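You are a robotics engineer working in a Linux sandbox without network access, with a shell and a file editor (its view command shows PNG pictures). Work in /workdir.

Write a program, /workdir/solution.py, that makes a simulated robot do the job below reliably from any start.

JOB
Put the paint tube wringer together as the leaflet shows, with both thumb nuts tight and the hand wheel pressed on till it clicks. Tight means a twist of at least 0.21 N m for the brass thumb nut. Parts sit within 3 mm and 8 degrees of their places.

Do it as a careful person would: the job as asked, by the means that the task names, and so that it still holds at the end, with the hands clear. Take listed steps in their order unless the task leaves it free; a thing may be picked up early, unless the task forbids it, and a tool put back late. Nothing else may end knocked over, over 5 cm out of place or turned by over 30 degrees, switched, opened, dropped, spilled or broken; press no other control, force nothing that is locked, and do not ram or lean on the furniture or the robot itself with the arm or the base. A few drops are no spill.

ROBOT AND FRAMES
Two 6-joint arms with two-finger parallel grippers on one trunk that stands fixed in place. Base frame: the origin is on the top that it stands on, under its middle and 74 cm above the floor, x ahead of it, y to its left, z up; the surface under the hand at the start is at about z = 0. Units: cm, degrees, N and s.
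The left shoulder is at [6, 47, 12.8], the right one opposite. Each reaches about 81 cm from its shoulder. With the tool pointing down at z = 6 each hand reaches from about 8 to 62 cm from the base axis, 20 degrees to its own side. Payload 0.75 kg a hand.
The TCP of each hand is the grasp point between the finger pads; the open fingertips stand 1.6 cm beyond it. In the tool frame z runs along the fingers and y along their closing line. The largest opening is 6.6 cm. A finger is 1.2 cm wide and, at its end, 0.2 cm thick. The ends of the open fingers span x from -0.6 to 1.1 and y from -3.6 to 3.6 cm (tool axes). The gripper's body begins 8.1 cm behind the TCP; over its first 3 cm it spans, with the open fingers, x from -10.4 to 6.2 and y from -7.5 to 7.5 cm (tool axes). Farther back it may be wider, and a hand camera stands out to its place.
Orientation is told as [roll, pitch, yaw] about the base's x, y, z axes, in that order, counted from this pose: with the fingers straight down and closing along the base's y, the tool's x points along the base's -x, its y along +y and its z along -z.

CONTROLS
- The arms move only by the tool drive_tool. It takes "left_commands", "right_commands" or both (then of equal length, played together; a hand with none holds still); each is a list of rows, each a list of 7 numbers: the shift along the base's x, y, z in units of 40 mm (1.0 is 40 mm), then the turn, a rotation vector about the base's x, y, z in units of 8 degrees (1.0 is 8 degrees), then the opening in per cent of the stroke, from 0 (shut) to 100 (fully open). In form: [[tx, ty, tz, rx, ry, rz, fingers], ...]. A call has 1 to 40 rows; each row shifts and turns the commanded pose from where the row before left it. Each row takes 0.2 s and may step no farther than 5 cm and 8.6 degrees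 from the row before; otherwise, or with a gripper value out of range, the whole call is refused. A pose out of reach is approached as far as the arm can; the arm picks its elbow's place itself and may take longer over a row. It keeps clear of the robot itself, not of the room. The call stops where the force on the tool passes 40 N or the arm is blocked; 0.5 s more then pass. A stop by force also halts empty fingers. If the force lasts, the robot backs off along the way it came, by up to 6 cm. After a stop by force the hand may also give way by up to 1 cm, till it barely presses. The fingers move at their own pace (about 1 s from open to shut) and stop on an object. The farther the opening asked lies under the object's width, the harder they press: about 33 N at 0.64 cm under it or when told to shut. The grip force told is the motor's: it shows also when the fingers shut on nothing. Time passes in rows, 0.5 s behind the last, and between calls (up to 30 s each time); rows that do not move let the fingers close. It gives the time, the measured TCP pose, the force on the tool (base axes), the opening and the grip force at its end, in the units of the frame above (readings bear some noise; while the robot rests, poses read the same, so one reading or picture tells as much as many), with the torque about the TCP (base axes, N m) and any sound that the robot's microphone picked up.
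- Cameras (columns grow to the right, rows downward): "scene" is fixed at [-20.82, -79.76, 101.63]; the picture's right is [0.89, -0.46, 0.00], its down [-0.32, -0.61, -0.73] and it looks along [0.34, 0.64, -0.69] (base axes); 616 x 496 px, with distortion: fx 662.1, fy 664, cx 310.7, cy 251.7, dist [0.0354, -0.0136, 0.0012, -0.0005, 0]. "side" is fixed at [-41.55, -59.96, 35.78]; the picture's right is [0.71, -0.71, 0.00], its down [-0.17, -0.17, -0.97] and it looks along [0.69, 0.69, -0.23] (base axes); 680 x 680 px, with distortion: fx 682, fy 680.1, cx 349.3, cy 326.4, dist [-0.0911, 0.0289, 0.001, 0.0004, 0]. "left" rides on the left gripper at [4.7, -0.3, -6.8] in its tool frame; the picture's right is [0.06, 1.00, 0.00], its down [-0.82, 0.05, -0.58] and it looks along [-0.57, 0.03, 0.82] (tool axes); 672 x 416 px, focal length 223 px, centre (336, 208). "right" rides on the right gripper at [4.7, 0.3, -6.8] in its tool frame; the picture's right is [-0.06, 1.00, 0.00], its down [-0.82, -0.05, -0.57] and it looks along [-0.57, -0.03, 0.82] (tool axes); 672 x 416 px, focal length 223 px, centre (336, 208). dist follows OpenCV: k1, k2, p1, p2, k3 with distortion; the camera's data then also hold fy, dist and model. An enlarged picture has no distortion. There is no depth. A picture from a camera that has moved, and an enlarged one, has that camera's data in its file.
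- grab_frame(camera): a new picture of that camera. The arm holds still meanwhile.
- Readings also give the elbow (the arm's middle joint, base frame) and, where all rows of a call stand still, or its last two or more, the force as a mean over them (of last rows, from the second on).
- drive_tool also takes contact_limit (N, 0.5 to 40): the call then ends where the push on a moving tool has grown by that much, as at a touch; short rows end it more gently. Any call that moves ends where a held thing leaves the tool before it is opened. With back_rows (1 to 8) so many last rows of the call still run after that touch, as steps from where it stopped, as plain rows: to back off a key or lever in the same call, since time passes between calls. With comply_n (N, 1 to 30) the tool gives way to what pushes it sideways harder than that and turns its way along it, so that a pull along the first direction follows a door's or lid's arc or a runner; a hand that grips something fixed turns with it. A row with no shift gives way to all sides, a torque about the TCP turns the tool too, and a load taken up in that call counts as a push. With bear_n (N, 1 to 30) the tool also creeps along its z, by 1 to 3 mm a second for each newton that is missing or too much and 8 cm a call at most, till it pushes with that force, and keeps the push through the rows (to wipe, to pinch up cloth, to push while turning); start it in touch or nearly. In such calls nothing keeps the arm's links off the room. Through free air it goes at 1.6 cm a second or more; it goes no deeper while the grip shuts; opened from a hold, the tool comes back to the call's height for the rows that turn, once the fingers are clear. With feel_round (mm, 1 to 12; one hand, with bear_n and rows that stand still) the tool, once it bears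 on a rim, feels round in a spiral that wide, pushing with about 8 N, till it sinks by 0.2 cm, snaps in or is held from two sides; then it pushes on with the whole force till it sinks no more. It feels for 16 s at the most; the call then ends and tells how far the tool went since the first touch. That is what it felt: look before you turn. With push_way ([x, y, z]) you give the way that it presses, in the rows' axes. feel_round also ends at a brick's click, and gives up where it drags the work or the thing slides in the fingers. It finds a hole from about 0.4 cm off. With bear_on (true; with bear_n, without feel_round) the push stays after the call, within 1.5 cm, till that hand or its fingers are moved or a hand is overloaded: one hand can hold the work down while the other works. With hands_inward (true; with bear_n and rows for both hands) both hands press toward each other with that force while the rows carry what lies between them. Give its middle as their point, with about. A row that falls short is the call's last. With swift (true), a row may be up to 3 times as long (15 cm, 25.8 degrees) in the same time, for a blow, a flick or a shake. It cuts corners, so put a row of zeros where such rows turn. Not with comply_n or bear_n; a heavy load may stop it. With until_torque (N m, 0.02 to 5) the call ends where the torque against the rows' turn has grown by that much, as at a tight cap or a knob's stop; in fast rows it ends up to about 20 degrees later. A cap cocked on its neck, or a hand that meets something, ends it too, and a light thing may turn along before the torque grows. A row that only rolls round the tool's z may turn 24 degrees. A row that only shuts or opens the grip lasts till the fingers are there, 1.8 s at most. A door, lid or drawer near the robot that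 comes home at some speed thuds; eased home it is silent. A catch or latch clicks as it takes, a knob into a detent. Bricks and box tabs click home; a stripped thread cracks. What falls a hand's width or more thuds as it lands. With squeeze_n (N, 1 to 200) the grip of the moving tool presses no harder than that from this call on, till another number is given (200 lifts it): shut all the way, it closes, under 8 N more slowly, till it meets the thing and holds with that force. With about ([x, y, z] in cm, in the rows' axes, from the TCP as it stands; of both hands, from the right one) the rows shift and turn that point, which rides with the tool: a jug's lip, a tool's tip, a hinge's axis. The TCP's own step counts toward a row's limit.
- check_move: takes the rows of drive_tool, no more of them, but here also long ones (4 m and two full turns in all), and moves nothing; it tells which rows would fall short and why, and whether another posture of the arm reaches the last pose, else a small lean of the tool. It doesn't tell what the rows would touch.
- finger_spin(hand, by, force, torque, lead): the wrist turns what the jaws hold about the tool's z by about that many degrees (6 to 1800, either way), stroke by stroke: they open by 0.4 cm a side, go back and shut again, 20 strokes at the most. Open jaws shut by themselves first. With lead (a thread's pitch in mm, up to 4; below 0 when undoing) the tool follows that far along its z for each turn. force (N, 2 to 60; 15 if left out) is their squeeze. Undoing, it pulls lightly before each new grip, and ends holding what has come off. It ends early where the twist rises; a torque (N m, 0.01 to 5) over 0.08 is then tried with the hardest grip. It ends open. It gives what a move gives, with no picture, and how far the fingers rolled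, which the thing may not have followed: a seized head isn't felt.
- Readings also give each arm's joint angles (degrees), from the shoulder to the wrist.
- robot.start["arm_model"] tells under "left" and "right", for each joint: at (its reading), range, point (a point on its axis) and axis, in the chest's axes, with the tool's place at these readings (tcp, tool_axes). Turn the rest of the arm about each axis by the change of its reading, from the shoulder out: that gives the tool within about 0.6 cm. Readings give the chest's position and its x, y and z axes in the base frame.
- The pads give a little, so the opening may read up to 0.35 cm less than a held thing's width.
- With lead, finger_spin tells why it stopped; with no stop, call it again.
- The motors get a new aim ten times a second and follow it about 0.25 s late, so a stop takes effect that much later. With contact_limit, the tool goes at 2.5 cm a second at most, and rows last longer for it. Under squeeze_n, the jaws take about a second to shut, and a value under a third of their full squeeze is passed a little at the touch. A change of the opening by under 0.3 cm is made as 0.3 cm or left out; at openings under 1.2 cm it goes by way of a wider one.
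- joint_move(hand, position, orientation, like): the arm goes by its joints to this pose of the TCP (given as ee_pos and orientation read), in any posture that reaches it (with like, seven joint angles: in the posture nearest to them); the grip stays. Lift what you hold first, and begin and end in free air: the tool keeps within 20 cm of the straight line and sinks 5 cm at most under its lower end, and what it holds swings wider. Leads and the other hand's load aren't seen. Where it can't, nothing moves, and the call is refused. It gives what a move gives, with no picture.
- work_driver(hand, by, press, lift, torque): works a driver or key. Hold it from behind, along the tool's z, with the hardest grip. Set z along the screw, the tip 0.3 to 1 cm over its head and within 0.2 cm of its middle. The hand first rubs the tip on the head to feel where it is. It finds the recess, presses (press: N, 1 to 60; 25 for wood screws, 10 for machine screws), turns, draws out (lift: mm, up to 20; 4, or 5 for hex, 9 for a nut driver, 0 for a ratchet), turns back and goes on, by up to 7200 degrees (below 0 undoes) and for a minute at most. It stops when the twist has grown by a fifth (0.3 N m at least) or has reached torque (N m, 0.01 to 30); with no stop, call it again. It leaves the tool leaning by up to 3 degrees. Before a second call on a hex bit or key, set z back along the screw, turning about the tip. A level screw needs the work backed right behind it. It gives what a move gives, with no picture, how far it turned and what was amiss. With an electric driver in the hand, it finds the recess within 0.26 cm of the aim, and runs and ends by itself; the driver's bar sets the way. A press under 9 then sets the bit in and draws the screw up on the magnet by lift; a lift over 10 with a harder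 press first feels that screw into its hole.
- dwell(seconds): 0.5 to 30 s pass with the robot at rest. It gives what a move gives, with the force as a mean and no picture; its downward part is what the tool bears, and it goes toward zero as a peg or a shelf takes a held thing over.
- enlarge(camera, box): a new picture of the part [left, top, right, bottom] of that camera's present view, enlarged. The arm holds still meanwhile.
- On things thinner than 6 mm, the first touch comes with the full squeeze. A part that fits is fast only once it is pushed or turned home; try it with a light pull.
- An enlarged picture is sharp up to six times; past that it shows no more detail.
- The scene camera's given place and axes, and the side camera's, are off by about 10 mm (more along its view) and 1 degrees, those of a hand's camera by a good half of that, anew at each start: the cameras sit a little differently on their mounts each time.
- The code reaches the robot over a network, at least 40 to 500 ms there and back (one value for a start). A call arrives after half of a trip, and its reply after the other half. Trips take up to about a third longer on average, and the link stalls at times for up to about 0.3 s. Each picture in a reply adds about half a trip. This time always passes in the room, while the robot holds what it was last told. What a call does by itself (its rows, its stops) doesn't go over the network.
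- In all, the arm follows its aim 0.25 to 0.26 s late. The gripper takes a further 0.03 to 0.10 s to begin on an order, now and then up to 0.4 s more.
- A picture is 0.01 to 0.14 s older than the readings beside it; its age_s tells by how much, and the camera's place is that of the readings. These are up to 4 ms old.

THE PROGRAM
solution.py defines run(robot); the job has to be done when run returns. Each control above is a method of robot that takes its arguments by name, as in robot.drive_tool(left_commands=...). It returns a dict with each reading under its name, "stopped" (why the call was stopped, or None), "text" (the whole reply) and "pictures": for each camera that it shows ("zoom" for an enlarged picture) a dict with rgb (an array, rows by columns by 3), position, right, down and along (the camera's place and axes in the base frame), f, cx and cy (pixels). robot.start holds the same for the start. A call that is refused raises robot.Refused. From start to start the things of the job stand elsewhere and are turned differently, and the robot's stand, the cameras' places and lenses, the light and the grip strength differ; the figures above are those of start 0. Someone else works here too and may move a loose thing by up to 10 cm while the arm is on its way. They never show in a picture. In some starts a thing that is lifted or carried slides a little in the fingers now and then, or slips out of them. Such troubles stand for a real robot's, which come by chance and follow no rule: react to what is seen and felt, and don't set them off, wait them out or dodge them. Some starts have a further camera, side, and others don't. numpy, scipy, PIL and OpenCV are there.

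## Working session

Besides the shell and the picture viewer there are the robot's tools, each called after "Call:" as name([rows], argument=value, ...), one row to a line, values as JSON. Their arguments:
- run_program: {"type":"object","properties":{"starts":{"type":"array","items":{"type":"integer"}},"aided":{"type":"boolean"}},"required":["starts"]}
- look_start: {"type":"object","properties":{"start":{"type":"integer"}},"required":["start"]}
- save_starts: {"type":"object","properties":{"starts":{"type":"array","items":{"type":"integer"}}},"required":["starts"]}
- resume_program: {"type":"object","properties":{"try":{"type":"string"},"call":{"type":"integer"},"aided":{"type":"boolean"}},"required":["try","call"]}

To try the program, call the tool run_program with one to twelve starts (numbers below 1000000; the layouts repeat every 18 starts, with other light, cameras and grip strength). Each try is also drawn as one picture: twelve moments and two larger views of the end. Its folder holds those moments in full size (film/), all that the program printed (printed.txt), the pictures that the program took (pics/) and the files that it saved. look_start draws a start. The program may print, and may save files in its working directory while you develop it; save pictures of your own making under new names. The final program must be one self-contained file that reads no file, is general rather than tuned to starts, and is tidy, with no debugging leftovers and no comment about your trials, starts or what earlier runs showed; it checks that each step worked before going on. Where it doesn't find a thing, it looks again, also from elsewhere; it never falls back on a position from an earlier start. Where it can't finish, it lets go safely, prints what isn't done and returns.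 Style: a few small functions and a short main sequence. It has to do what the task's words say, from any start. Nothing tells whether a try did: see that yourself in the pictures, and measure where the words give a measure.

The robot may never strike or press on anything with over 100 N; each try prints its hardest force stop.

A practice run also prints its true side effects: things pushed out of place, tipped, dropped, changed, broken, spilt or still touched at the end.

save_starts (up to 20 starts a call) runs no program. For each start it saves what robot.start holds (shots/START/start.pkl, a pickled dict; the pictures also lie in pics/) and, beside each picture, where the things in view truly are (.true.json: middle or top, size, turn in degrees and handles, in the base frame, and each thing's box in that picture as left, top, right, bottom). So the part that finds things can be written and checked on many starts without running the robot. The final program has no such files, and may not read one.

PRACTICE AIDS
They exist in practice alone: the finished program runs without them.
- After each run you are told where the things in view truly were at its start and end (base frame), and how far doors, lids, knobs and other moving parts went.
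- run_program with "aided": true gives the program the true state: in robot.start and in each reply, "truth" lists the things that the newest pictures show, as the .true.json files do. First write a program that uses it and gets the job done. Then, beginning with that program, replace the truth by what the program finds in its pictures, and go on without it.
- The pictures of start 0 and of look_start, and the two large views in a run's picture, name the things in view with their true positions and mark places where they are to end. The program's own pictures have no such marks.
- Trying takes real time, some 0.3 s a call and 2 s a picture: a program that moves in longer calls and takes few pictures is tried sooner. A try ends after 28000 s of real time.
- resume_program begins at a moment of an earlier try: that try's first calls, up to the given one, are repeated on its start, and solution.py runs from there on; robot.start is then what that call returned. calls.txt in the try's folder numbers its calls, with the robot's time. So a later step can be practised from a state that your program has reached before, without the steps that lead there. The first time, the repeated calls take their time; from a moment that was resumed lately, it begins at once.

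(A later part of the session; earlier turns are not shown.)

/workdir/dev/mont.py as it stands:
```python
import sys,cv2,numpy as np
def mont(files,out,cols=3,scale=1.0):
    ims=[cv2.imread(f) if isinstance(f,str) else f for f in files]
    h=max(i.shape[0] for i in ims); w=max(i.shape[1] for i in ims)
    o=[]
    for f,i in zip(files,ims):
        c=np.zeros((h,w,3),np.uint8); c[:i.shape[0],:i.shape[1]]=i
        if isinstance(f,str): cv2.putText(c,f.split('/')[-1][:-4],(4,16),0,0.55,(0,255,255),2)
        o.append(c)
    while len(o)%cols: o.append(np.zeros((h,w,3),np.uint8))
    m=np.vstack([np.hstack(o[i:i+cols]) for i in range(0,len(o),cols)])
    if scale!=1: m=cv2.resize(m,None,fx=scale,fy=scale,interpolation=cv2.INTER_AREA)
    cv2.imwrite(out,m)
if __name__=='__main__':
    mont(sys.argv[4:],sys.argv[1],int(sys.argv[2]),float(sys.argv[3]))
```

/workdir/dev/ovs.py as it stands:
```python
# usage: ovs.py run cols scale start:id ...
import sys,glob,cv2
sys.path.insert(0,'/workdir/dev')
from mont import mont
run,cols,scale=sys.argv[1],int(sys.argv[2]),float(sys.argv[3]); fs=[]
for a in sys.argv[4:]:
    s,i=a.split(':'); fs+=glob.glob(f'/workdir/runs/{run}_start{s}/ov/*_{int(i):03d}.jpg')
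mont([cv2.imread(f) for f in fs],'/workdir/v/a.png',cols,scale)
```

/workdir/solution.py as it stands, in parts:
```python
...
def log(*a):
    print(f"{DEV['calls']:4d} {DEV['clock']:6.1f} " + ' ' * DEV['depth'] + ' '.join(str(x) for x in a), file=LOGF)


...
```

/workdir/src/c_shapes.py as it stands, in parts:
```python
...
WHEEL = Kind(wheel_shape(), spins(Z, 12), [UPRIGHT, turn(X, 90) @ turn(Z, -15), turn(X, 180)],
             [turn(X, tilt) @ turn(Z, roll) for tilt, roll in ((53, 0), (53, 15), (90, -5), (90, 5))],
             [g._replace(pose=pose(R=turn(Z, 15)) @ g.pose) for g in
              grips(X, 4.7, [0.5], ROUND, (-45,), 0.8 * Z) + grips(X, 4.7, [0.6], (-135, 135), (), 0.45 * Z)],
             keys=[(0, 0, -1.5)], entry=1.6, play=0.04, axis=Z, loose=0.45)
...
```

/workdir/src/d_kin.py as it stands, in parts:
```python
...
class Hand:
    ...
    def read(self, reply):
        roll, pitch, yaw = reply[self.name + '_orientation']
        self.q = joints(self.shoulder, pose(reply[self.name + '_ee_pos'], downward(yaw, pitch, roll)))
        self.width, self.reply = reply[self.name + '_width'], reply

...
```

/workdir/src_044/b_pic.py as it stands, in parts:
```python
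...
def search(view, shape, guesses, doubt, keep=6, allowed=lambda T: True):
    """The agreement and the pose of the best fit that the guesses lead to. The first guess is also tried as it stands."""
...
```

```bash
cd /workdir && cat src/z_dev.py; cat dev/mk.py dev/lg.sh; ls; ls runs 2>/dev/null | tail -20
```

```text
# ================================================================ development wrapper
import json, os, pickle, sys, time, traceback
np.set_printoptions(precision=2, suppress=True, linewidth=250)
CFG = json.load(open('/workdir/dev/cfg.json'))
DEV = dict(calls=0, clock=0.0, depth=0, pic=0, truth=[], bench=None, t0=time.time())
os.makedirs('ov', exist_ok=True)
LOGF = open('log.txt', 'w', buffering=1)


def log(*a):
    print(f"{DEV['calls']:4d} {DEV['clock']:6.1f} " + ' ' * DEV['depth'] + ' '.join(str(x) for x in a), file=LOGF)


class Spy:
    def __init__(self, robot):
        self._r, self.start, self.Refused = robot, robot.start, robot.Refused

    def __getattr__(self, name):
        def call(**k):
            r = getattr(self._r, name)(**k)
            DEV['calls'] += 1
            if time.time() - DEV['t0'] > CFG.get('real', 1e9):
                raise Halt
            DEV['clock'] = r.get('clock', DEV['clock'])
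            if r.get('truth'):
                DEV['truth'] = r['truth']
            if name != 'enlarge':
                h = k.get('hand') or ('left' if 'left_commands' in k else 'right')
                rows = k.get(h + '_commands', [])
                opts = {a: b for a, b in k.items() if not a.endswith('_commands')}
                said = [l for l in r['text'].split('\n') if not l.startswith(('left', 'right', 'chest', 'clock', 'truth'))]
                log('.', name[:6], h[0], len(rows), opts or '', np.array(r[h + '_ee_pos']), 'w', r[h + '_width'], 'F', np.array(r[h + '_contact_force']), 'tq', r[h + '_ft_torque'], r['stopped'] or '', ' | '.join(said)[:400])
            return r
        return call


def _draw(view, shape, T, text):
    im = np.ascontiguousarray(view.rgb[..., ::-1]).copy()
    for u in view.project(apply(T, shape.points[shown(view, shape, T, most=500)])):
        cv2.circle(im, (int(round(u[0] * 8)), int(round(u[1] * 8))), 6, (255, 0, 255), -1, cv2.LINE_AA, 3)
    cv2.putText(im, text, (4, 22), 0, 0.7, (0, 255, 255), 2)
    DEV['pic'] += 1
    cv2.imwrite(f"ov/{DEV['calls']:04d}_{DEV['pic']:03d}.jpg", im, [1, 88])


def _name(shape):
    for n, k in list(globals().items()):
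        if k is shape or isinstance(k, Kind) and k.shape is shape:
            return n.split('_')[-1] if 'BLOCK' in n else n.split('_')[0]
    return '?'


def _near(T, name):
    key = dict(BLOCK='block', BRASS='brass roller', STEEL='steel roller').get(name, name.lower())
    tr = DEV['truth']
    tr = tr.get('things', []) if isinstance(tr, dict) else tr
    c = [t for t in tr if key in t['name'] and 'centre' in t]
    if not c:
        return ''
    t = min(c, key=lambda t: np.linalg.norm(np.array(t['centre']) - T[:3, 3]))
    return f"true {t['centre']} yaw {t.get('yaw')} tilt {t.get('tilt')}"


_search = search
def search(view, shape, guesses, doubt, keep=6, allowed=lambda T: True):
    a, T = _search(view, shape, guesses, doubt, keep, allowed)
    if keep in (3, 4):
        DEV.setdefault('cands', []).append((a, T, view))
        return a, T
    n = _name(shape)
    log('see', n, f'{a:.2f}', T[:3, 3], 'rot', np.degrees(rotvec(T[:3, :3])).round(1), _near(T, n), f"#{DEV['pic'] + 1}")
    _draw(view, shape, T, f"{DEV['calls']} {n} {a:.2f}")
    return a, T


def _show(x):
    if isinstance(x, Hand): return x.name
    if isinstance(x, Part): return x.name
    if type(x).__name__ == 'Bench': return ''
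    if isinstance(x, Grip): return f'grip(w{x.width} z{x.pose[:3, 2]} p{x.pose[:3, 3]} {x.final})'
    if isinstance(x, np.ndarray) and x.shape == (4, 4): return f'{x[:3, 3]}'
    if isinstance(x, (tuple, list)): return '(' + ','.join(_show(y) for y in x[:11]) + ')'
    if isinstance(x, float): return f'{x:.2f}'
    return str(x)


def _wrap(name):
    f = globals()[name]
    def g(*a, **k):
        log('>', name, *[_show(x) for x in a])
        DEV['depth'] += 1
        t = time.process_time()
        try:
            r = f(*a, **k)
        except Mishap as e:
            DEV['depth'] -= 1
            log('!', name, e)
            raise
        DEV['depth'] -= 1
        if r is not None or time.process_time() - t > 2:
            log('<', name, _show(r), f'cpu {time.process_time() - t:.1f}')
        return r
    globals()[name] = g


for _n in CFG['trace'].split():
    if _n in globals():
        _wrap(_n)

_nudge = Hand.nudge
def _nudged(self, points, goals, way, play):
    flat = np.eye(3) - np.outer(way, way)
    before, n = (goals - apply(self.tool, points)) @ flat, DEV['calls']
    _nudge(self, points, goals, way, play)
    log('nudge', before.ravel(), '->', ((goals - apply(self.tool, points)) @ flat).ravel(), DEV['calls'] - n, 'calls')
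Hand.nudge = _nudged

DRIVES = []
_drive = Hand.drive
def _driven(self, aims, **options):
    q0, s0 = self.q, self.slack
    try:
        _drive(self, aims, **options)
    finally:
        r = self.reply
        DRIVES.append(dict(call=DEV['calls'], hand=self.name, q0=q0, s0=s0, aims=np.array(aims), q=self.q, s=self.slack, F=r[self.name + '_contact_force'], tq=r[self.name + '_ft_torque'], mean=r.get(self.name + '_mean force'), part=self.part and self.part.name))
Hand.drive = _driven

VIEWS = []
_inspect = inspect
def inspect(bench, hand, part, spot, *a, **k):
    DEV['cands'] = []
    ok = _inspect(bench, hand, part, spot, *a, **k)
    c = DEV['cands']
    a, T, view = next((x for x in c if x[1] is part.pose), best(c))
    n = _name(part.kind.shape)
    log('see', n, f'{a:.2f}', T[:3, 3], 'rot', np.degrees(rotvec(T[:3, :3])).round(1), _near(T, n), f"#{DEV['pic'] + 1}", 'up', T[2, :3].round(2), 'OK' if ok else 'no', np.array([x[0] for x in c]))
    _draw(view, part.kind.shape, T, f"{DEV['calls']} {n} {a:.2f}")
    return ok

_bear = Hand.bear
def _borne(self, way, distance, force, **k):
    def off():
        if self.part is None:
            return self.tool[:3, 3]
        b = DEV['bench']
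        P = self.tool @ self.held
        return (P - b.frame @ self.part.place)[:3, 3], np.degrees(rotvec(P[:3, :3] @ self.part.kind.align(P[:3, :3], (b.frame @ self.part.place)[:3, :3]).T)).round(1)
    a = off()
    _bear(self, way, distance, force, **k)
    log('bear', force, k or '', *a, '->', *off(), 'F', self.reply.get(self.name + '_mean force'), (self.reply['stopped'] or '')[30:90], self.reply.get('heard', ''))
Hand.bear = _borne

_roll = Hand.roll
def _rolled(self, to, **k):
    t = _roll(self, to, **k)
    log('roll', round(to), '->', round(np.degrees(self.q[5])), f'tq {t:.2f} w {self.width}', 'stop' * bool(self.reply['stopped']), [(t['centre'], t.get('yaw')) for t in DEV['truth'] if 'nut' in t['name'] and t['centre'][2] > 5 or 'frame' in t['name']])
    return t
Hand.roll = _rolled

_KINDS = [BRASS_ROLLER, STEEL_ROLLER, SPACER_BLOCK, PRESSURE_BLOCK, PLATE, NUT, BED, WHEEL]
def checkpoint(bench, tag):
    hands = {n: {k: (bench.parts.index(v) if isinstance(v, Part) else tuple(v) if isinstance(v, Grip) else v) for k, v in vars(h).items() if k not in ('robot', 'reply')} for n, h in bench.hands.items()}
    state = dict(hands=hands, parts=[{k: v for k, v in vars(p).items() if k not in ('kind', 'place', 'tint', 'hand')} for p in bench.parts], bench={k: v for k, v in vars(bench).items() if k not in ('hands', 'parts', 'robot')})
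    pickle.dump(state, open(f"ck_{DEV['calls']}.pkl", 'wb'))
    log('CHECKPOINT', tag, 'real', round(time.time() - DEV['t0']), 'cpu', round(time.process_time()))


def restore(robot, path):
    state = pickle.load(open(path, 'rb'))
    DEV['calls'] = int(path.split('_')[-1][:-4])
    bench = Bench.__new__(Bench)
    vars(bench).update(dict(looks=0), **state['bench'])
    bench.parts, bench.hands = leaflet_steps(), {}
    for p, s in zip(bench.parts, state['parts']):
        vars(p).update(s)
        p.fast = s.get('fast', p.fitted)
    for n, s in state['hands'].items():
        h = bench.hands[n] = Hand.__new__(Hand)
        vars(h).update(s, robot=robot, reply=robot.start)
        vars(h).setdefault('order', np.eye(3))
        h.part = None if h.part is None else bench.parts[h.part]
        h.grip = h.grip and Grip(*h.grip)
    return bench


class Halt(BaseException):
    pass


_assemble, _advance, _recover, _run = assemble, advance, recover, run
def assemble(bench, part):
    DEV['bench'] = bench
    if not part.done:
        _assemble(bench, part)


def advance(bench, part):
    holding = bool(bench.hands[part.hand].part)
    checkpoint(bench, ('on stud ' if part.fitted else 'holding ' if holding else 'before ') + part.name)
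    if bench.parts.index(part) >= CFG.get('stop', 99) or holding and bench.parts.index(part) >= CFG.get('hold', 99):
        raise Halt
    _advance(bench, part)


def recover(bench, part):
    checkpoint(bench, 'mishap ' + part.name)
    DEV['mishaps'] = DEV.get('mishaps', 0) + 1
    if DEV['mishaps'] > CFG.get('mishaps', 99):
        raise Halt
    _recover(bench, part)


def run(robot):
    global Bench, prepare
    robot = Spy(robot)
    try:
        if CFG.get('resume'):
            bench = DEV['bench'] = restore(robot, CFG['resume'])
            if CFG.get('script'):
                exec(open(CFG['script']).read(), dict(globals(), bench=bench, robot=robot))
            Bench, prepare = (lambda robot: bench), (lambda bench: None)
        elif CFG.get('script'):
            bench = DEV['bench'] = Bench(robot)
            prepare(bench)
            exec(open(CFG['script']).read(), dict(globals(), bench=bench, robot=robot))
        _run(robot)
    except Halt:
        pass
    except Exception:
        log(traceback.format_exc())
        print(traceback.format_exc()[-400:])
    pickle.dump((DRIVES, VIEWS), open('data.pkl', 'wb'))
    log('END real', round(time.time() - DEV['t0']))
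import sys,json,glob
cfg=dict(trace='calibrate learn_mount find_frame find_leaflet survey inspect see_held see_frame plan approach grasp set_down fetch slide_in creep_in check reach_nut tighten press_home recover put_aside rake way_to_rake')
for a in sys.argv[1:]:
    k,v=a.split('=',1)
    if k=='resume': v='/workdir/runs/'+v
    if k=='script': v='/workdir/dev/'+v
    cfg[k]=int(v) if v.isdigit() else v
json.dump(cfg,open('/workdir/dev/cfg.json','w'))
src=''.join(open(f).read() for f in sorted(glob.glob('/workdir/src/[a-z]_*.py')))
src=src.replace("json.load(open('/workdir/dev/cfg.json'))",repr(cfg))
compile(src,'solution','exec'); open('/workdir/solution.py','w').write(src)
#!/bin/bash
# lg.sh run from to [all]
awk -v a=${2:-0} -v b=${3:-99999} '$1>=a && $1<=b' /workdir/runs/$1/log.txt | if [ -z "$4" ]; then grep -v '^ *[0-9]* *[0-9.]* *\. drive' | grep -v '> see_\|> plan\|> approach\|< inspect\|> survey\|> line_up\|< approach\|< take\|< fetch'; else cat; fi | sed 's/  */ /g' | cut -c1-220
dev
pics
runs
shots
solution.py
src
src_037
src_040
src_044
start0
v
044_start58
044_start59
044_start60
044_start65
044_start66
044_start67
044_start69
044_start70
045_start72
045_start73
045_start74
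045_start76
045_start77
045_start81
045_start83
045_start84
045_start85
045_start86
045_start87
045_start88
```

```bash
cd /workdir && cp -r src src_045 && dev/lg.sh 045_start76 515 730 | cut -c1-200 | head -190
```

```text
 516 1366.6 see WHEEL 0.51 [ 47.02 -22.2 1.77] rot [42.5 33.7 29.2] #218
 517 1368.6 nudge [ 0.17 -0.2 -0.03] -> [ 0.09 -0.03 -0.02] 1 calls
 521 1373.7 see WHEEL 0.47 [ 47.2 -22.13 5.91] rot [42.4 33.6 28.4] #219
 521 1373.7 see WHEEL 0.47 [ 47.2 -22.13 5.91] rot [42.4 33.6 28.4] #220
 521 1373.7 see WHEEL 0.47 [ 47.2 -22.13 5.91] rot [42.5 33.6 28.5] #221
 521 1373.7 < see_held 0.04 cpu 2.0
 522 1381.6 CHECKPOINT holding hand wheel real 3176 cpu 474
 522 1381.6 > slide_in right
 524 1383.2 see WHEEL 0.51 [31.23 -0.53 5.9 ] rot [89. 11.6 -6.7] #222
 524 1383.2 see WHEEL 0.51 [31.23 -0.53 5.9 ] rot [89. 11.6 -6.7] #223
 524 1383.2 see WHEEL 0.51 [31.23 -0.53 5.9 ] rot [89. 11.6 -6.7] #224
 524 1383.2 < see_held 0.02 cpu 2.3
 525 1383.2 see FRAME 0.68 [28.45 10.23 0.3 ] rot [-0.6 -0.3 3.3] #225
 525 1383.2 see BRIDGED 0.68 [28.45 10.23 0.3 ] rot [-0.6 -0.3 3.3] #226
 527 1388.4 see WHEEL 0.48 [30.97 1. 6.28] rot [89.1 11.1 -6.6] #227
 527 1388.4 see WHEEL 0.48 [30.98 1. 6.28] rot [89.1 11.1 -6.5] #228
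 527 1388.4 see WHEEL 0.49 [30.98 1. 6.28] rot [89.1 11.1 -6.5] #229
 527 1388.4 < see_held 0.11 cpu 2.3
 528 1388.4 see FRAME 0.65 [28.48 10.36 0.17] rot [-0.1 -0.6 3.4] #230
 528 1388.4 see BRIDGED 0.65 [28.48 10.41 0.15] rot [ 0.2 -0.4 3. ] #231
 534 1400.7 nudge [-0.08 -0. -0.34] -> [0.06 0. 0.01] 6 calls
 534 1400.7 > creep_in right
 535 1406.1 bear 5 [-0.15 -3.25 0.07] [ -3.2 -0.1 -10.2] -> [-0.06 -0.8 0.13] [ -3.5 -0.1 -11.7] F [-5.12, -10.62, 2.57] 
 536 1409.3 bear 5 [-0.06 -0.8 0.13] [ -3.5 -0.1 -11.7] -> [-0.05 -0.78 0.12] [ -3.5 -0.1 -11.7] F [-4.43, -13.1, 4.11] 
 536 1409.3 < creep_in True cpu 0.0
 536 1409.3 > press_home right
 537 1411.3 bear 14 [-0.05 -0.78 0.12] [ -3.5 -0.1 -11.7] -> [ 0.01 -0.67 0.06] [ -4. -0.2 -11.1] F [-7.16, -20.63, 5.72] 
 538 1413.3 bear 16 [ 0.01 -0.67 0.06] [ -4. -0.2 -11.1] -> [ 0.05 -0.54 0.02] [ -4.1 -0.2 -11.1] F [-7.95, -23.75, 6.33] 
 539 1415.2 bear 18 [ 0.05 -0.54 0.02] [ -4.1 -0.2 -11.1] -> [ 0.14 -0.41 0.01] [ -4.1 -0.2 -11. ] F [-8.33, -26.04, 6.69] 
 540 1417.2 bear 20 [ 0.14 -0.41 0.01] [ -4.1 -0.2 -11. ] -> [ 0.13 -0.3 -0.02] [ -4.1 -0.2 -10.9] F [-8.8, -28.44, 7.18] 
 541 1419.2 bear 22 [ 0.13 -0.3 -0.02] [ -4.1 -0.2 -10.9] -> [ 0.21 -0.16 -0.04] [ -4.1 -0.2 -10.9] F [-10.54, -31.88, 7.6] 
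 542 1421.2 bear 24 [ 0.21 -0.16 -0.04] [ -4.1 -0.2 -10.9] -> [ 0.25 0.06 -0.05] [ -4.2 -0.2 -11. ] F [-9.8, -31.69, 6.94] 
 543 1423.1 bear 26 [ 0.25 0.06 -0.05] [ -4.2 -0.2 -11. ] -> [ 0.44 0.7 -0.06] [ -4.2 -0.2 -11.3] F [-8.55, -30.76, 6.31] 
 544 1425.7 bear 1 [ 0.44 0.7 -0.06] [ -4.2 -0.2 -11.3] -> [ 0.33 0.69 -0.09] [ -3.2 -0.1 -11.6] F [7.64, 1.64, 4.15] 
 545 1429.0 bear 4 [ 0.33 0.69 -0.09] [ -3.2 -0.1 -11.6] -> [ 0.13 0.4 -0.06] [ -3.5 -0.1 -12.2] F [10.52, 14.09, -6.79] 
 546 1431.6 bear 1 [ 0.13 0.4 -0.06] [ -3.5 -0.1 -12.2] -> [ 0.11 0.36 -0.05] [ -3.6 -0.1 -12.3] F [8.46, 10.78, -7.22] 
 546 1431.6 < press_home True cpu 0.1
 546 1431.6 < slide_in None cpu 6.0
 548 1434.9 > check right hand wheel grip(w4.7 z[ 0.18 -0.68 -0.71] p[-0.2 0.75 1.58] True)
 549 1434.9 see FRAME 0.48 [28.75 10.91 0.13] rot [ 0.3 -0.4 3.2] #232
 549 1434.9 see BRIDGED 0.70 [28.71 11.53 0.05] rot [-0.3 -0.6 3.5] #233
 550 1434.9 see WHEEL 0.51 [30.88 3.49 5.97] rot [ 94.9 12.2 -21.4] #234
 550 1434.9 < check False cpu 1.6
 550 1434.9 CHECKPOINT mishap hand wheel real 3288 cpu 481
 550 1434.9 > recover hand wheel
 555 1446.3 > check right hand wheel grip(w4.7 z[ 0.18 -0.68 -0.71] p[-0.2 0.75 1.58] True)
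 556 1446.3 see FRAME 0.49 [28.65 11.45 0.16] rot [-0.8 -0.9 4.2] #235
 556 1446.3 see BRIDGED 0.63 [28.65 11.53 0.1 ] rot [-0.2 -0.7 3.9] #236
 557 1446.3 see WHEEL 0.56 [30.82 3.52 5.96] rot [ 94.6 14.2 -22.9] #237
 557 1446.3 > grasp right hand wheel grip(w4.7 z[ 0.18 -0.68 -0.71] p[-0.2 0.75 1.58] True) [30.82 3.52 5.96]
 559 1450.5 see WHEEL 0.55 [30.79 3.59 5.87] rot [ 94.6 14.5 -23.3] #238
 561 1454.7 < check True cpu 2.0
 561 1454.7 CHECKPOINT holding hand wheel real 3312 cpu 483
 561 1454.7 > slide_in right
 561 1454.7 > creep_in right
 562 1458.1 bear 5 [-0.18 -0.92 -0.09] [ 5.1 0.3 -10.4] -> [-0.11 -0.8 -0.09] [ 4.8 0.3 -10.3] F [-5.99, -12.82, 4.65] 
 562 1458.1 < creep_in True cpu 0.0
 562 1458.1 > press_home right
 563 1460.1 bear 14 [-0.11 -0.8 -0.09] [ 4.8 0.3 -10.3] -> [ 0.06 -0.56 -0.14] [ 4.6 0.3 -10. ] F [-7.17, -20.91, 7.24] 
 564 1462.1 bear 16 [ 0.06 -0.56 -0.14] [ 4.6 0.3 -10. ] -> [ 0.12 -0.44 -0.15] [ 4.6 0.3 -10.2] F [-6.96, -22.7, 7.69] 
 565 1464.0 bear 18 [ 0.12 -0.44 -0.15] [ 4.6 0.3 -10.2] -> [ 0.21 -0.3 -0.15] [ 4.6 0.3 -10.3] F [-7.59, -24.74, 8.29] 
 566 1466.1 bear 20 [ 0.21 -0.3 -0.15] [ 4.6 0.3 -10.3] -> [ 0.21 -0.24 -0.17] [ 4.5 0.3 -10.3] F [-9.19, -27.39, 8.05] 
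 567 1468.0 bear 22 [ 0.21 -0.24 -0.17] [ 4.5 0.3 -10.3] -> [ 0.27 -0.12 -0.16] [ 4.5 0.3 -10.2] F [-10.06, -30.29, 8.49] 
 568 1470.0 bear 24 [ 0.27 -0.12 -0.16] [ 4.5 0.3 -10.2] -> [ 0.43 0.21 -0.17] [ 4.5 0.3 -10.4] F [-9.5, -30.36, 8.04] 
 569 1472.0 bear 26 [ 0.43 0.21 -0.17] [ 4.5 0.3 -10.4] -> [ 0.65 0.79 -0.16] [ 4.5 0.3 -10.7] F [-8.22, -30.63, 7.86] 
 570 1474.6 bear 1 [ 0.65 0.79 -0.16] [ 4.5 0.3 -10.7] -> [ 0.52 0.78 -0.14] [ 5.1 0.3 -11.1] F [5.54, -1.1, 4.11] 
 571 1478.0 bear 4 [ 0.52 0.78 -0.14] [ 5.1 0.3 -11.1] -> [ 0.29 0.43 -0.13] [ 4.9 0.3 -11.7] F [10.75, 13.16, -6.54] 
 572 1480.5 bear 1 [ 0.29 0.43 -0.13] [ 4.9 0.3 -11.7] -> [ 0.28 0.19 -0.17] [ 4.8 0.3 -11.6] F [8.83, 9.2, -5.36] 
 572 1480.5 < press_home True cpu 0.1
 574 1484.0 > check right hand wheel grip(w4.7 z[ 0.18 -0.68 -0.71] p[-0.2 0.75 1.58] True)
 575 1484.0 see FRAME 0.48 [28.75 12.83 -0.09] rot [0.4 0.3 4.6] #239
 575 1484.0 see BRIDGED 0.68 [28.77 12.78 0.15] rot [ 0.1 -0.4 5.8] #240
 576 1484.0 see WHEEL 0.21 [31.1 4.97 6.08] rot [ 86.3 17.1 -11.2] #241
 576 1484.0 < check False cpu 1.5
 576 1484.0 CHECKPOINT mishap hand wheel real 3387 cpu 485
 576 1484.0 > recover hand wheel
 581 1495.4 > check right hand wheel grip(w4.7 z[ 0.18 -0.68 -0.71] p[-0.2 0.75 1.58] True)
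 582 1495.4 see FRAME 0.46 [28.86 12.55 0.17] rot [-0.7 -0.8 6. ] #242
 582 1495.4 see BRIDGED 0.65 [28.87 12.64 0.11] rot [-0.1 -0.6 5.6] #243
 583 1495.4 see WHEEL 0.26 [31.38 3.98 5.93] rot [ 92.7 14. -15.1] #244
 583 1495.4 < check False cpu 1.7
 584 1506.5 > check right hand wheel grip(w4.7 z[ 0.18 -0.68 -0.71] p[-0.2 0.75 1.58] True)
 585 1506.5 see FRAME 0.43 [28.84 12.65 -0.04] rot [-0.7 -0. 4.8] #245
 585 1506.5 see BRIDGED 0.57 [28.77 12.67 0.13] rot [ 0.1 -0.1 5.8] #246
 586 1506.5 see WHEEL 0.31 [31.18 4.86 5.58] rot [ 86.4 18. -15.1] #247
 586 1506.5 < check False cpu 2.2
 586 1506.5 < recover None cpu 4.0
 586 1506.5 CHECKPOINT before hand wheel real 3415 cpu 489
 586 1506.5 > fetch hand wheel
 589 1515.8 > inspect left hand wheel [48.48 20.51 1.56]
 590 1515.8 see WHEEL 0.24 [48.69 20.19 1.29] rot [-10.9 -1. -3.7] #248 up [ 0.02 -0.19 0.98] no [0.22 0.2 0.2 0.24 0.21 0.24 0.2 0.17]
 592 1531.4 > inspect right hand wheel [31.57 7.41 3.62]
 593 1531.4 see WHEEL 0.27 [31.25 6.81 3.75] rot [-9. -4.6 7.3] #249 up [ 0.07 -0.16 0.98] no [0. 0.21 0.15 0.27 0.23 0.23 0.22 0. ]
 593 1531.4 > inspect right hand wheel [49.49 -0.73 1.55]
 594 1531.4 see WHEEL 0.29 [49.15 -1.16 1.33] rot [12.9 -8.9 3. ] #250 up [0.16 0.22 0.96] no [0.2 0.2 0.15 0.29 0.26 0.26 0.23 0.23]
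 594 1531.4 > inspect right hand wheel [31.18 5.18 3.05]
 595 1531.4 see WHEEL 0.43 [31.43 5.23 4.06] rot [101.9 -7.4 -0.2] #251 up [ 0.07 0.98 -0.21] no [0.24 0.29 0. 0.26 0.2 0.2 0.43 0.43]
 597 1557.6 > inspect right hand wheel [48.53 -0.23 1.67]
 598 1557.6 see WHEEL 0.24 [49.62 -0.85 2.32] rot [28.5 99.4 86.9] #252 up [-0.29 0.96 -0. ] no [0.13 0.24 0.18 0.13 0.21 0.21 0.22 0.21]
 598 1557.6 > inspect right hand wheel [49.37 -7.76 2.02]
 599 1557.6 see WHEEL 0.41 [48.84 -9.11 2.11] rot [75.1 44.3 45. ] #253 up [-0.05 0.99 0.1 ] no [0.22 0.36 0.17 0.21 0.25 0.27 0.41 0.34]
 599 1557.6 > inspect right hand wheel [49.29 -5.76 1.8 ]
 600 1557.6 see WHEEL 0.25 [49.36 -5.98 1.77] rot [ 37.6 -15.4 -18.2] #254 up [0.14 0.63 0.76] no [0.21 0.21 0.2 0.22 0.25 0.22 0.18 0.21]
 602 1586.4 > inspect left hand wheel [31.7 3.84 4.26]
 603 1586.4 see WHEEL 0.44 [31.67 3.95 4.08] rot [102.1 -9.5 -3. ] #255 up [ 0.05 0.97 -0.22] no [0.21 0.29 0.18 0.23 0.22 0.24 0.35 0.44]
 603 1586.4 > inspect left hand wheel [32.51 2.2 1.83]
 604 1586.4 see WHEEL 0.44 [31.65 2.52 4. ] rot [ -3.5 108.8 133.8] #256 up [-0.11 0.97 0.21] no [0.19 0.29 0.19 0.26 0.3 0.24 0.44 0.38]
 604 1586.4 > inspect left hand wheel [46.12 1.98 2.14]
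 605 1586.4 see WHEEL 0.33 [46.81 1.45 1.09] rot [ 50.6 35.2 101.2] #257 up [0.28 0.75 0.6 ] no [0.14 0.17 0.14 0.17 0.3 0.33 0.24 0.25]
 608 1618.5 > inspect right hand wheel [30.64 5.34 3.83]
 609 1618.5 see WHEEL 0.59 [31.1 4.15 5.44] rot [103. -10.6 0.9] #258 up [ 0.11 0.97 -0.23] OK [0.24 0.37 0.25 0.27 0.28 0.28 0.59 0.59]
 609 1618.5 < survey None cpu 95.7
 609 1618.5 < plan (right,grip(w4.7 z[ 0.26 -0.97 -0. ] p[-0.28 1.06 0.8 ] False),[31.1 4.15 5.44],[14. 2. 2.32]) cpu 0.8
 610 1639.8 > inspect right hand wheel [31.1 4.15 5.44]
 611 1639.8 see WHEEL 0.57 [31.35 4.38 5.58] rot [103. -8.2 -0.3] #259 up [ 0.07 0.97 -0.23] OK [0.06 0.24 0. 0.53 0.09 0.14 0.09 0.33 0.32 0.57]
 611 1639.8 > grasp right hand wheel grip(w4.7 z[ 0.26 -0.97 -0. ] p[-0.28 1.06 0.8 ] False) [31.35 4.38 5.58]
 613 1645.6 see WHEEL 0.52 [31.36 4.38 5.59] rot [102.8 16.5 -20. ] #260
 615 1649.1 nudge [-0.15 0.21 0.07] -> [-0.06 -0.05 -0. ] 2 calls
 619 1654.4 see WHEEL 0.34 [31.37 4.41 9.23] rot [ 77.7 14.1 -20.2] #261
 619 1654.4 see WHEEL 0.39 [31.36 4.47 9.16] rot [ 74. 14.3 -20. ] #262
 619 1654.4 see WHEEL 0.75 [31.35 4.6 8.88] rot [ 58.3 16. -21.8] #263
 619 1654.4 < see_held 1.98 cpu 2.3
 619 1654.4 > set_down right [14. 2. 2.32]
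 621 1661.8 see WHEEL 0.71 [13.67 1.75 5.06] rot [40.9 20.2 12.9] #264
 621 1661.8 < see_held 0.06 cpu 0.2
 624 1667.2 > inspect right hand wheel [14.14 1.96 1.96]
 625 1667.2 see WHEEL 0.71 [14.43 1.61 1.69] rot [46.9 24.8 10.2] #265 up [-0.3 0.74 0.6 ] OK [0.27 0.16 0.16 0.71 0.31 0.72 0.72 0.24 0.22 0.72]
 625 1667.2 < set_down None cpu 4.8
 625 1667.2 < plan (right,grip(w4.7 z[ 0.18 -0.68 -0.71] p[-0.2 0.75 1.58] True),[14.43 1.61 1.71],None) cpu 0.2
 626 1673.9 > inspect right hand wheel [14.43 1.61 1.69]
 627 1673.9 see WHEEL 0.70 [14.45 1.62 1.77] rot [46.9 25.3 10.2] #266 up [-0.31 0.74 0.6 ] OK [0.28 0.21 0.24 0.7 0.4 0.7 0.7 0.56 0.3 0.7 ]
 627 1673.9 > grasp right hand wheel grip(w4.7 z[ 0.18 -0.68 -0.71] p[-0.2 0.75 1.58] True) [14.45 1.62 1.77]
 629 1681.1 see WHEEL 0.72 [14.43 1.64 1.78] rot [46.8 25.2 10.3] #267
 630 1683.1 nudge [0.06 0.21 0.01] -> [-0.06 -0.07 0. ] 1 calls
 634 1688.6 see WHEEL 0.70 [14.57 2.06 6.14] rot [47.6 25.3 11. ] #268
 634 1688.6 < see_held 0.01 cpu 0.2
 635 1694.1 CHECKPOINT holding hand wheel real 3718 cpu 603
 635 1694.1 > slide_in right
 637 1695.7 see WHEEL 0.69 [31.95 1.66 6.07] rot [89. 15.9 -6.9] #269
 637 1695.7 < see_held 0.01 cpu 0.2
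 638 1695.7 see FRAME 0.62 [28.69 12.65 0.21] rot [ 0.4 -0.1 5.2] #270
 638 1695.7 see BRIDGED 0.68 [28.52 12.78 0.06] rot [-0.7 -0. 6.6] #271
 640 1699.0 see WHEEL 0.68 [31.58 3.74 5.85] rot [88.5 16.7 -6.2] #272
 640 1699.0 < see_held 0.04 cpu 0.2
 641 1699.0 see FRAME 0.71 [28.69 12.63 0.1 ] rot [-0.5 0.1 5.2] #273
 641 1699.0 see BRIDGED 0.70 [28.7 12.75 0.08] rot [-0.5 0. 4.9] #274
 643 1703.9 nudge [-0.07 -0.01 0.11] -> [0.01 0. 0.03] 2 calls
 643 1703.9 > creep_in right
 644 1707.5 bear 5 [ 0.11 -1.16 -0.04] [0.8 0.1 0.8] -> [ 0.16 -0.3 -0.1 ] [0.4 0. 0.9] F [-6.27, -13.88, 2.95] 
 644 1707.5 < creep_in True cpu 0.0
 644 1707.5 > press_home right
 645 1709.4 bear 14 [ 0.16 -0.3 -0.1 ] [0.4 0. 0.9] -> [ 0.13 -0.18 -0.06] [0.3 0. 0.8] F [-10.41, -24.06, 5.12] snap
 646 1712.0 bear 1 [ 0.13 -0.18 -0.06] [0.3 0. 0.8] -> [ 0.12 -0.16 -0.08] [0.8 0.1 0.6] F [1.02, -3.2, 5.25] 
 646 1712.0 < press_home True cpu 0.0
 646 1712.0 < slide_in None cpu 2.4
 648 1715.8 > check right hand wheel grip(w4.7 z[ 0.18 -0.68 -0.71] p[-0.2 0.75 1.58] True)
 649 1715.8 see FRAME 0.42 [28.72 13.15 0.32] rot [3. 0.3 4.6] #275
 649 1715.8 see BRIDGED 0.47 [28.81 12.77 0.09] rot [0.3 0. 4.3] #276
 650 1715.8 see FRAME 0.65 [26.66 22.39 0.27] rot [-1.8 0.1 9.9] #277
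 650 1715.8 see BRIDGED 0.51 [28.8 13. 0.1] rot [0.6 0.6 3.4] #278
 650 1715.8 < see_frame None cpu 3.6
 651 1715.8 see WHEEL 0.18 [30.02 15.1 5.7 ] rot [84.6 17.5 -2.7] #279
 651 1715.8 < check False cpu 4.6
 651 1715.8 CHECKPOINT mishap hand wheel real 3774 cpu 610
 651 1715.8 > recover hand wheel
 656 1735.8 > check right hand wheel grip(w4.7 z[ 0.18 -0.68 -0.71] p[-0.2 0.75 1.58] True)
 657 1735.8 see FRAME 0.21 [27.7 21.9 0.48] rot [-1.7 -0.6 4.7] #280
 657 1735.8 see BRIDGED 0.29 [27.62 22.69 0.55] rot [-1.3 -1.3 4.8] #281
 658 1735.8 see FRAME 0.28 [27.14 30.02 -0.01] rot [-1.8 -0.3 4.7] #282
 658 1735.8 see BRIDGED 0.29 [27.68 22.57 0.58] rot [-1.8 -1.3 4.6] #283
 658 1735.8 ! see_frame the frame does not show where it stood
 658 1735.8 ! check the frame does not show where it stood
 658 1735.8 ! recover the frame does not show where it stood
 658 1735.8 CHECKPOINT before hand wheel real 3792 cpu 612
 658 1735.8 > fetch hand wheel
 661 1748.7 > inspect left hand wheel [29.69 9.86 2.8 ]
 662 1748.7 see WHEEL 0.36 [29.1 9.29 3.36] rot [ 73.8 -62.4 -63.4] #284 up [-0.02 1. -0. ] no [0. 0.25 0.2 0. 0.15 0.17 0.24 0.36]
 664 1764.9 > inspect right hand wheel [49.2 -0.79 1.52]
 665 1764.9 see WHEEL 0.31 [48.08 -1.83 2.76] rot [57. 90.8 75.7] #285 up [-0.11 0.99 -0.11] no [0.23 0.21 0.15 0.28 0.28 0.27 0.31 0.25]
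 665 1764.9 > inspect right hand wheel [32.34 7.14 2.19]
 666 1764.9 see WHEEL 0.57 [31.43 5.34 5.51] rot [88.6 13.3 -5.5] #286 up [-0.21 0.98 0.01] no [0.21 0.54 0.19 0.26 0.28 0.27 0.57 0.57]
 666 1764.9 > inspect right hand wheel [26.04 10.99 2.12]
 667 1764.9 see WHEEL 0.23 [26.4 10.11 2.51] rot [ 53.4 -21.5 -38.7] #287 up [0.01 0.83 0.55] no [0.22 0.18 0.15 0.22 0.23 0.21 0.17 0.2 ]
 669 1788.3 > inspect right hand wheel [49.72 -8.34 1.91]
 670 1788.3 see WHEEL 0.29 [49.97 -7.8 1.44] rot [ 31.1 -53.8 -113.3] #288 up [-0.02 0.78 0.62] no [0.18 0.2 0.18 0.2 0.29 0.26 0.22 0.23]
 670 1788.3 > inspect right hand wheel [47.99 -0.73 1.61]
 671 1788.3 see WHEEL 0.24 [48.88 -0.26 1.5 ] rot [19.9 4.1 18.6] #289 up [-0.01 0.35 0.94] no [0.17 0.19 0.16 0.24 0.23 0.23 0.2 0.2 ]
 673 1810.5 > inspect left hand wheel [49.52 1.18 1.2 ]
 674 1810.5 see WHEEL 0.25 [49.67 0.54 1.21] rot [ 49.9 -23.8 -23.3] #290 up [0.18 0.8 0.58] no [0.16 0.18 0.13 0.16 0.24 0.25 0.22 0.16]
 677 1831.5 > inspect right hand wheel [31.06 5.88 3.4 ]
```

```bash
cd /workdir && python3 dev/ovs.py 045 3 0.75 76:222 76:227 76:231 76:234 76:272 76:274 76:276 76:277 76:279
```

```text
(no output)
```

View /workdir/v/a.png

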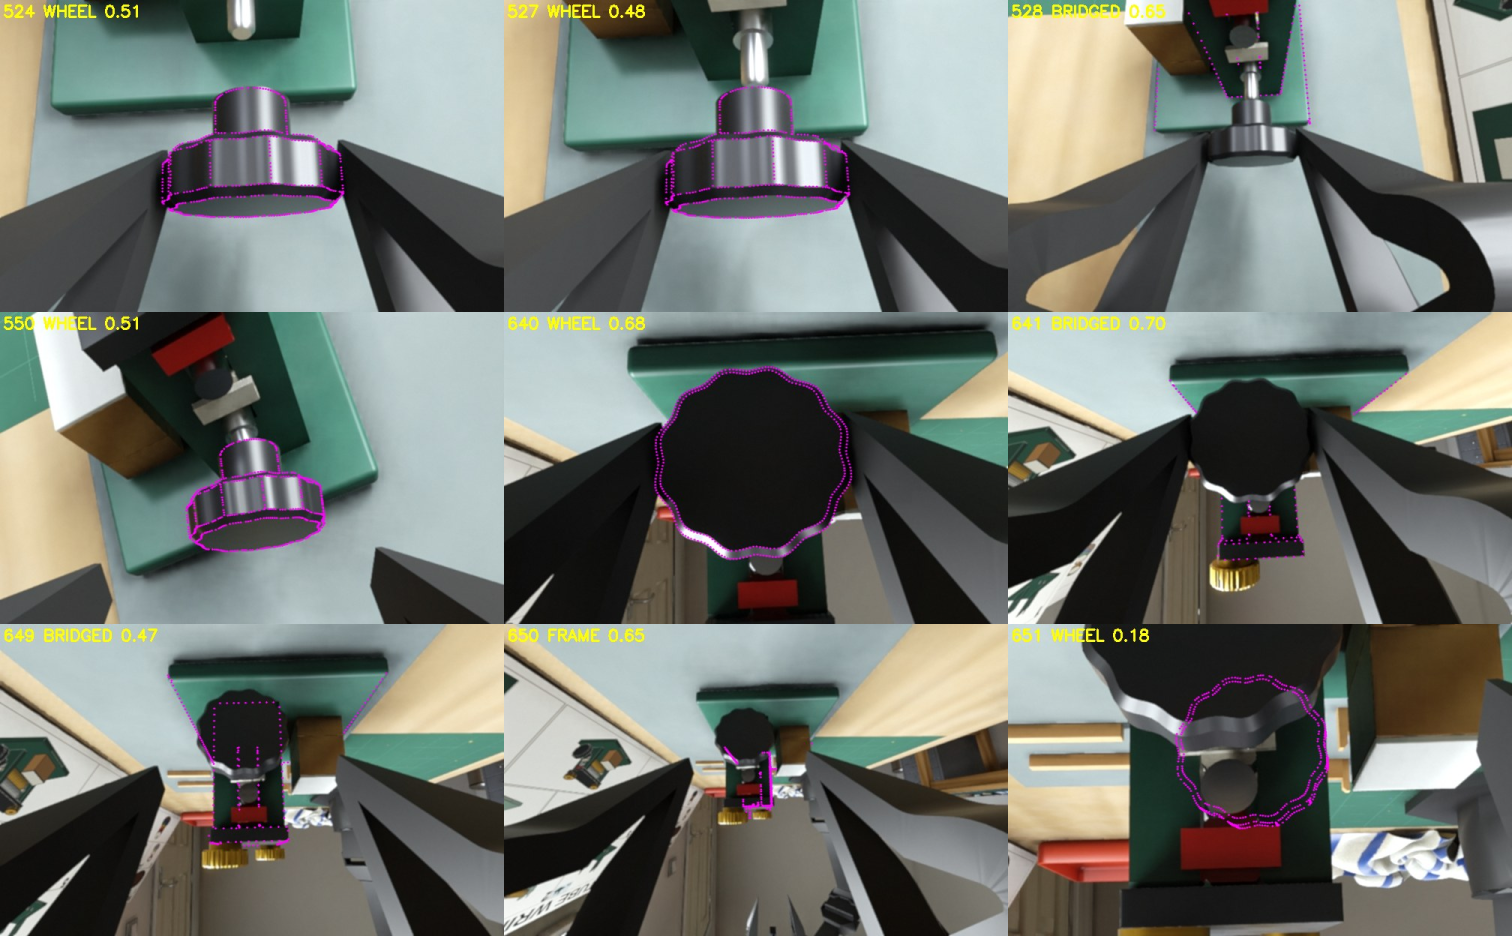

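```bash
cd /workdir && for r in runs/0{37,38,39,40,41,42,43,44,45}_*; do [ -f $r/log.txt ] || continue; python3 - "$r" <<'E'
import sys,re
r=sys.argv[1]
L=open(r+'/log.txt').read().split('\n')
idx=[i for i,l in enumerate(L) if 'CHECKPOINT holding hand wheel' in l]
if not idx: sys.exit()
out=[]
for l in L[idx[0]:]:
    l=re.sub(' +',' ',l).strip()
    if ' nudge ' in l: out.append('N'+l.split('nudge')[1].replace(' calls','').replace('0.','.'))
    elif ' bear ' in l:
        m=re.search(r'bear (\d+) (\{.*\})?.*-> \[(.*?)\] ?(\[.*?\])? ?F',l)
        if m:
            f=m.group(1)
            if f=='5' or 'snap' in l or m.group(2): out.append(f"b{f}{'f' if m.group(2) else ''}({m.group(3).split()[1]};{(m.group(4) or '').replace(' ',',')}){'SNAP' if 'snap' in l else ''}")
            else: out.append('b'+f)
    elif 'see WHEEL' in l: out.append('W'+l.split()[4])
    elif 'see BRIDGED' in l: out.append('B'+l.split()[4])
    elif ' ! ' in l or 'mishap' in l: out.append('!!'); break
print(r[5:].replace('_start',':'),' '.join(out)[:330])
E
done
```

```text
037:32 W0.82 B0.71 W0.81 B0.70 N [.12 .01 .07] -> [ .02 . -.02] 1 b5(-0.33;[-0.3,-0.,-0.4]) b14 b16 b18 b20(0.;[-0.5,-0.,-0.2])SNAP b1 B0.60 W0.75
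040:37 W0.76 B0.73 W0.74 B0.62 N [-.03 -. -.01] -> [-.03 -. -.01] 0 b5(-0.2;[-0.8,-0.,0.7]) b14 b16(0.07;[-1.,-0.,0.9])SNAP b1 B0.54 W0.74
040:40 W0.58 W0.58 W0.58 B0.79 W0.55 W0.55 W0.55 B0.81 N [-.23 -.01 .06] -> [-.04 -. -.01] 4 b5(-0.04;[,0.,-0.,-0.5]) b14(0.07;[-0.1,-0.,-0.6])SNAP b1 B0.71 W0.65
040:42 W0.78 B0.77 W0.77 B0.74 N [-. . .21] -> [-. -. -.04] 4 b5(-0.33;[0.3,0.,1.4]) b14 b16(-0.17;[0.1,0.,1.5])SNAP b1 B0.59 W0.70
040:43 W0.71 B0.69 W0.68 B0.65 N [.03 .01 .17] -> [.04 . .01] 2 b5(-0.27;[,0.8,0.,-1.2]) b14 b16 b18(0.04;[,0.4,-0.,-1.2])SNAP b1 B0.54 W0.65
040:44 W0.79 B0.71 W0.79 B0.69 N [.12 .02 .03] -> [-.05 -.01 -.02] 3 b5(-0.24;[-0.8,-0.1,0.7]) b14 b16(-0.08;[-1.1,-0.1,0.8])SNAP b1 B0.60 W0.70
040:45 W0.76 B0.73 W0.75 B0.72 N [.11 .01 .05] -> [-.03 -. -.05] 4 b5(-0.22;[-0.5,-0.,0.3]) b14 b16 b18(0.01;[-0.8,-0.,0.4])SNAP b1 B0.58 W0.68
040:46 W0.77 B0.69 W0.75 B0.74 N [.05 . .08] -> [ .05 . -. ] 3 b5(-0.4;[,1.,-0.,-3.3]) b14(-0.27;[,0.8,-0.,-2.9])SNAP b1 B0.52 W0.70
040:53 W0.79 B0.78 W0.82 B0.73 N [ .13 .02 -.06] -> [ .02 . -.03] 5 b5(-0.38;[-1.1,-0.1,-1.7]) b14(-0.14;[-1.5,-0.2,-1.1])SNAP b1 B0.64 W0.73
045:72 W0.56 W0.55 W0.55 B0.73 W0.55 W0.55 W0.55 B0.69 N [-.03 -. -.04] -> [ .03 . -.06] 3 b5(-1.36;[-1.3,-0.1,0.9]) b5(-1.33;[-1.2,-0.,1.,]) b9f(-0.19;[-3.7,-0.1,0.1]) b5(-0.09;[-4.,-0.1,0.4]) b14 b16 b18 b20 b22 b24 b26 b1 b4 b1 B0.41 B0.71 W0.20 !!
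045:73 W0.83 B0.76 W0.84 B0.74 N [ .13 . -.1 ] -> [ . -. .03] 2 b5(-0.24;[-1.3,-0.1,2.4]) b14(-0.07;[-1.5,-0.1,2.4])SNAP b1 B0.60 W0.77
045:74 W0.76 B0.70 W0.75 B0.65 N [.14 .01 .12] -> [ .03 . -.03] 2 b5(-0.14;[,0.7,0.,-3.2]) b14(-0.02;[,0.5,-0.,-2.8])SNAP b1 B0.54 W0.68
045:76 W0.51 W0.51 W0.51 B0.68 W0.48 W0.48 W0.49 B0.65 N [-.08 -. -.34] -> [.06 . .01] 6 b5(-0.8;[,-3.5,-0.1,-11.7]) b5(-0.78;[,-3.5,-0.1,-11.7]) b14 b16 b18 b20 b22 b24 b26 b1 b4 b1 B0.70 W0.51 !!
045:77 W0.78 B0.79 W0.79 B0.74 N [ .15 .01 -.04] -> [-.05 -. .01] 4 b5(-0.4;[0.7,0.1,0.5]) b14(-0.28;[0.5,0.,0.8])SNAP b1 B0.59 W0.69
045:81 W0.80 B0.75 W0.80 B0.71 N [.06 . .02] -> [-. -. -.06] 3 b5(-0.27;[-0.9,-0.,1.1]) b14(-0.17;[-1.1,-0.1,1.2])SNAP b1 B0.56 W0.72
045:83 W0.67 B0.71 W0.70 B0.63 N [.27 .03 .17] -> [ .02 . -.02] 2 b5(-0.41;[,0.8,0.,-2.4])SNAP b14 b16 b18 b20 b22 b24 b26 b1 b4 b1 B0.56 W0.68
045:84 W0.80 B0.72 W0.80 B0.71 N [-.01 -. .05] -> [-.04 -. -. ] 2 b5(-0.2;[-1.3,-0.1,1.,]) b14(-0.06;[-1.4,-0.1,0.8])SNAP b1 B0.49 W0.68
045:85 W0.80 B0.74 W0.83 B0.68 N [.09 .01 .01] -> [ . -. .04] 5 b5(-0.24;[-0.3,-0.,0.7]) b14 b16 b18(-0.07;[-0.8,-0.1,0.6])SNAP b1 B0.60 W0.74
045:86 W0.72 B0.72 W0.72 B0.69 N [-.06 -. .17] -> [-.03 -. .02] 1 b5(-0.33;[-0.,-0.,-0.4]) b14 b16 b18(0.03;[-0.3,-0.,-0.4])SNAP b1 B0.46 B0.46 !!
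045:87 W0.81 B0.70 W0.80 B0.75 N [.08 .01 .06] -> [-.01 -. .03] 2 b5(-0.38;[-1.1,-0.1,-3.4]) b14(-0.2;[-1.3,-0.1,-3.2])SNAP b1 B0.55 W0.73
045:88 W0.76 B0.71 W0.75 B0.75 N [.04 . .3 ] -> [ .07 -. .02] 5 b5(-0.24;[-0.1,0.,1.4]) b14 b16 b18(-0.08;[-0.4,0.,1.6])SNAP b1 B0.58 W0.70
```

```bash
cd /workdir && grep -n ' ! \|mishap' runs/045_*/log.txt | grep -v 'start76' | sed 's/  */ /g; s/runs.045_start//; s/.log.txt//' | cut -c1-140
```

```text
72:167: 77 382.9 ! grasp it has moved
72:168: 77 382.9 ! fetch it has moved
72:169: 77 382.9 CHECKPOINT mishap white spacer block real 1468 cpu 227
72:573: 257 910.5 CHECKPOINT mishap red pressure block real 2394 cpu 374
72:1187: 566 1637.9 CHECKPOINT mishap hand wheel real 3531 cpu 456
72:1303: 624 1795.7 CHECKPOINT mishap hand wheel real 3793 cpu 494
72:1427: 682 1963.9 CHECKPOINT mishap hand wheel real 4105 cpu 536
73:445: 193 556.3 CHECKPOINT mishap red pressure block real 1812 cpu 252
74:480: 211 653.9 ! grasp it has moved
74:481: 211 653.9 ! fetch it has moved
74:482: 211 653.9 CHECKPOINT mishap red pressure block real 1957 cpu 278
84:210: 98 560.2 ! grasp it has moved
84:211: 98 560.2 ! fetch it has moved
84:212: 98 560.2 CHECKPOINT mishap white spacer block real 2039 cpu 415
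84:365: 163 748.1 CHECKPOINT mishap white spacer block real 2406 cpu 506
85:231: 106 414.1 ! grasp the fingers did not close on it
85:232: 106 414.1 ! fetch the fingers did not close on it
85:233: 106 414.1 CHECKPOINT mishap white spacer block real 1558 cpu 233
85:1012: 494 1212.3 ! fetch it left the fingers
85:1013: 494 1212.3 CHECKPOINT mishap tube bed real 2890 cpu 350
86:500: 214 613.0 CHECKPOINT mishap bridge plate real 1977 cpu 302
86:1130: 534 1249.7 ! see_frame the frame does not show where it stood
86:1131: 534 1249.7 ! check the frame does not show where it stood
86:1132: 534 1249.7 CHECKPOINT mishap hand wheel real 3018 cpu 441
88:958: 464 1289.4 ! fetch it left the fingers
88:959: 464 1289.4 CHECKPOINT mishap tube bed real 2863 cpu 347
```

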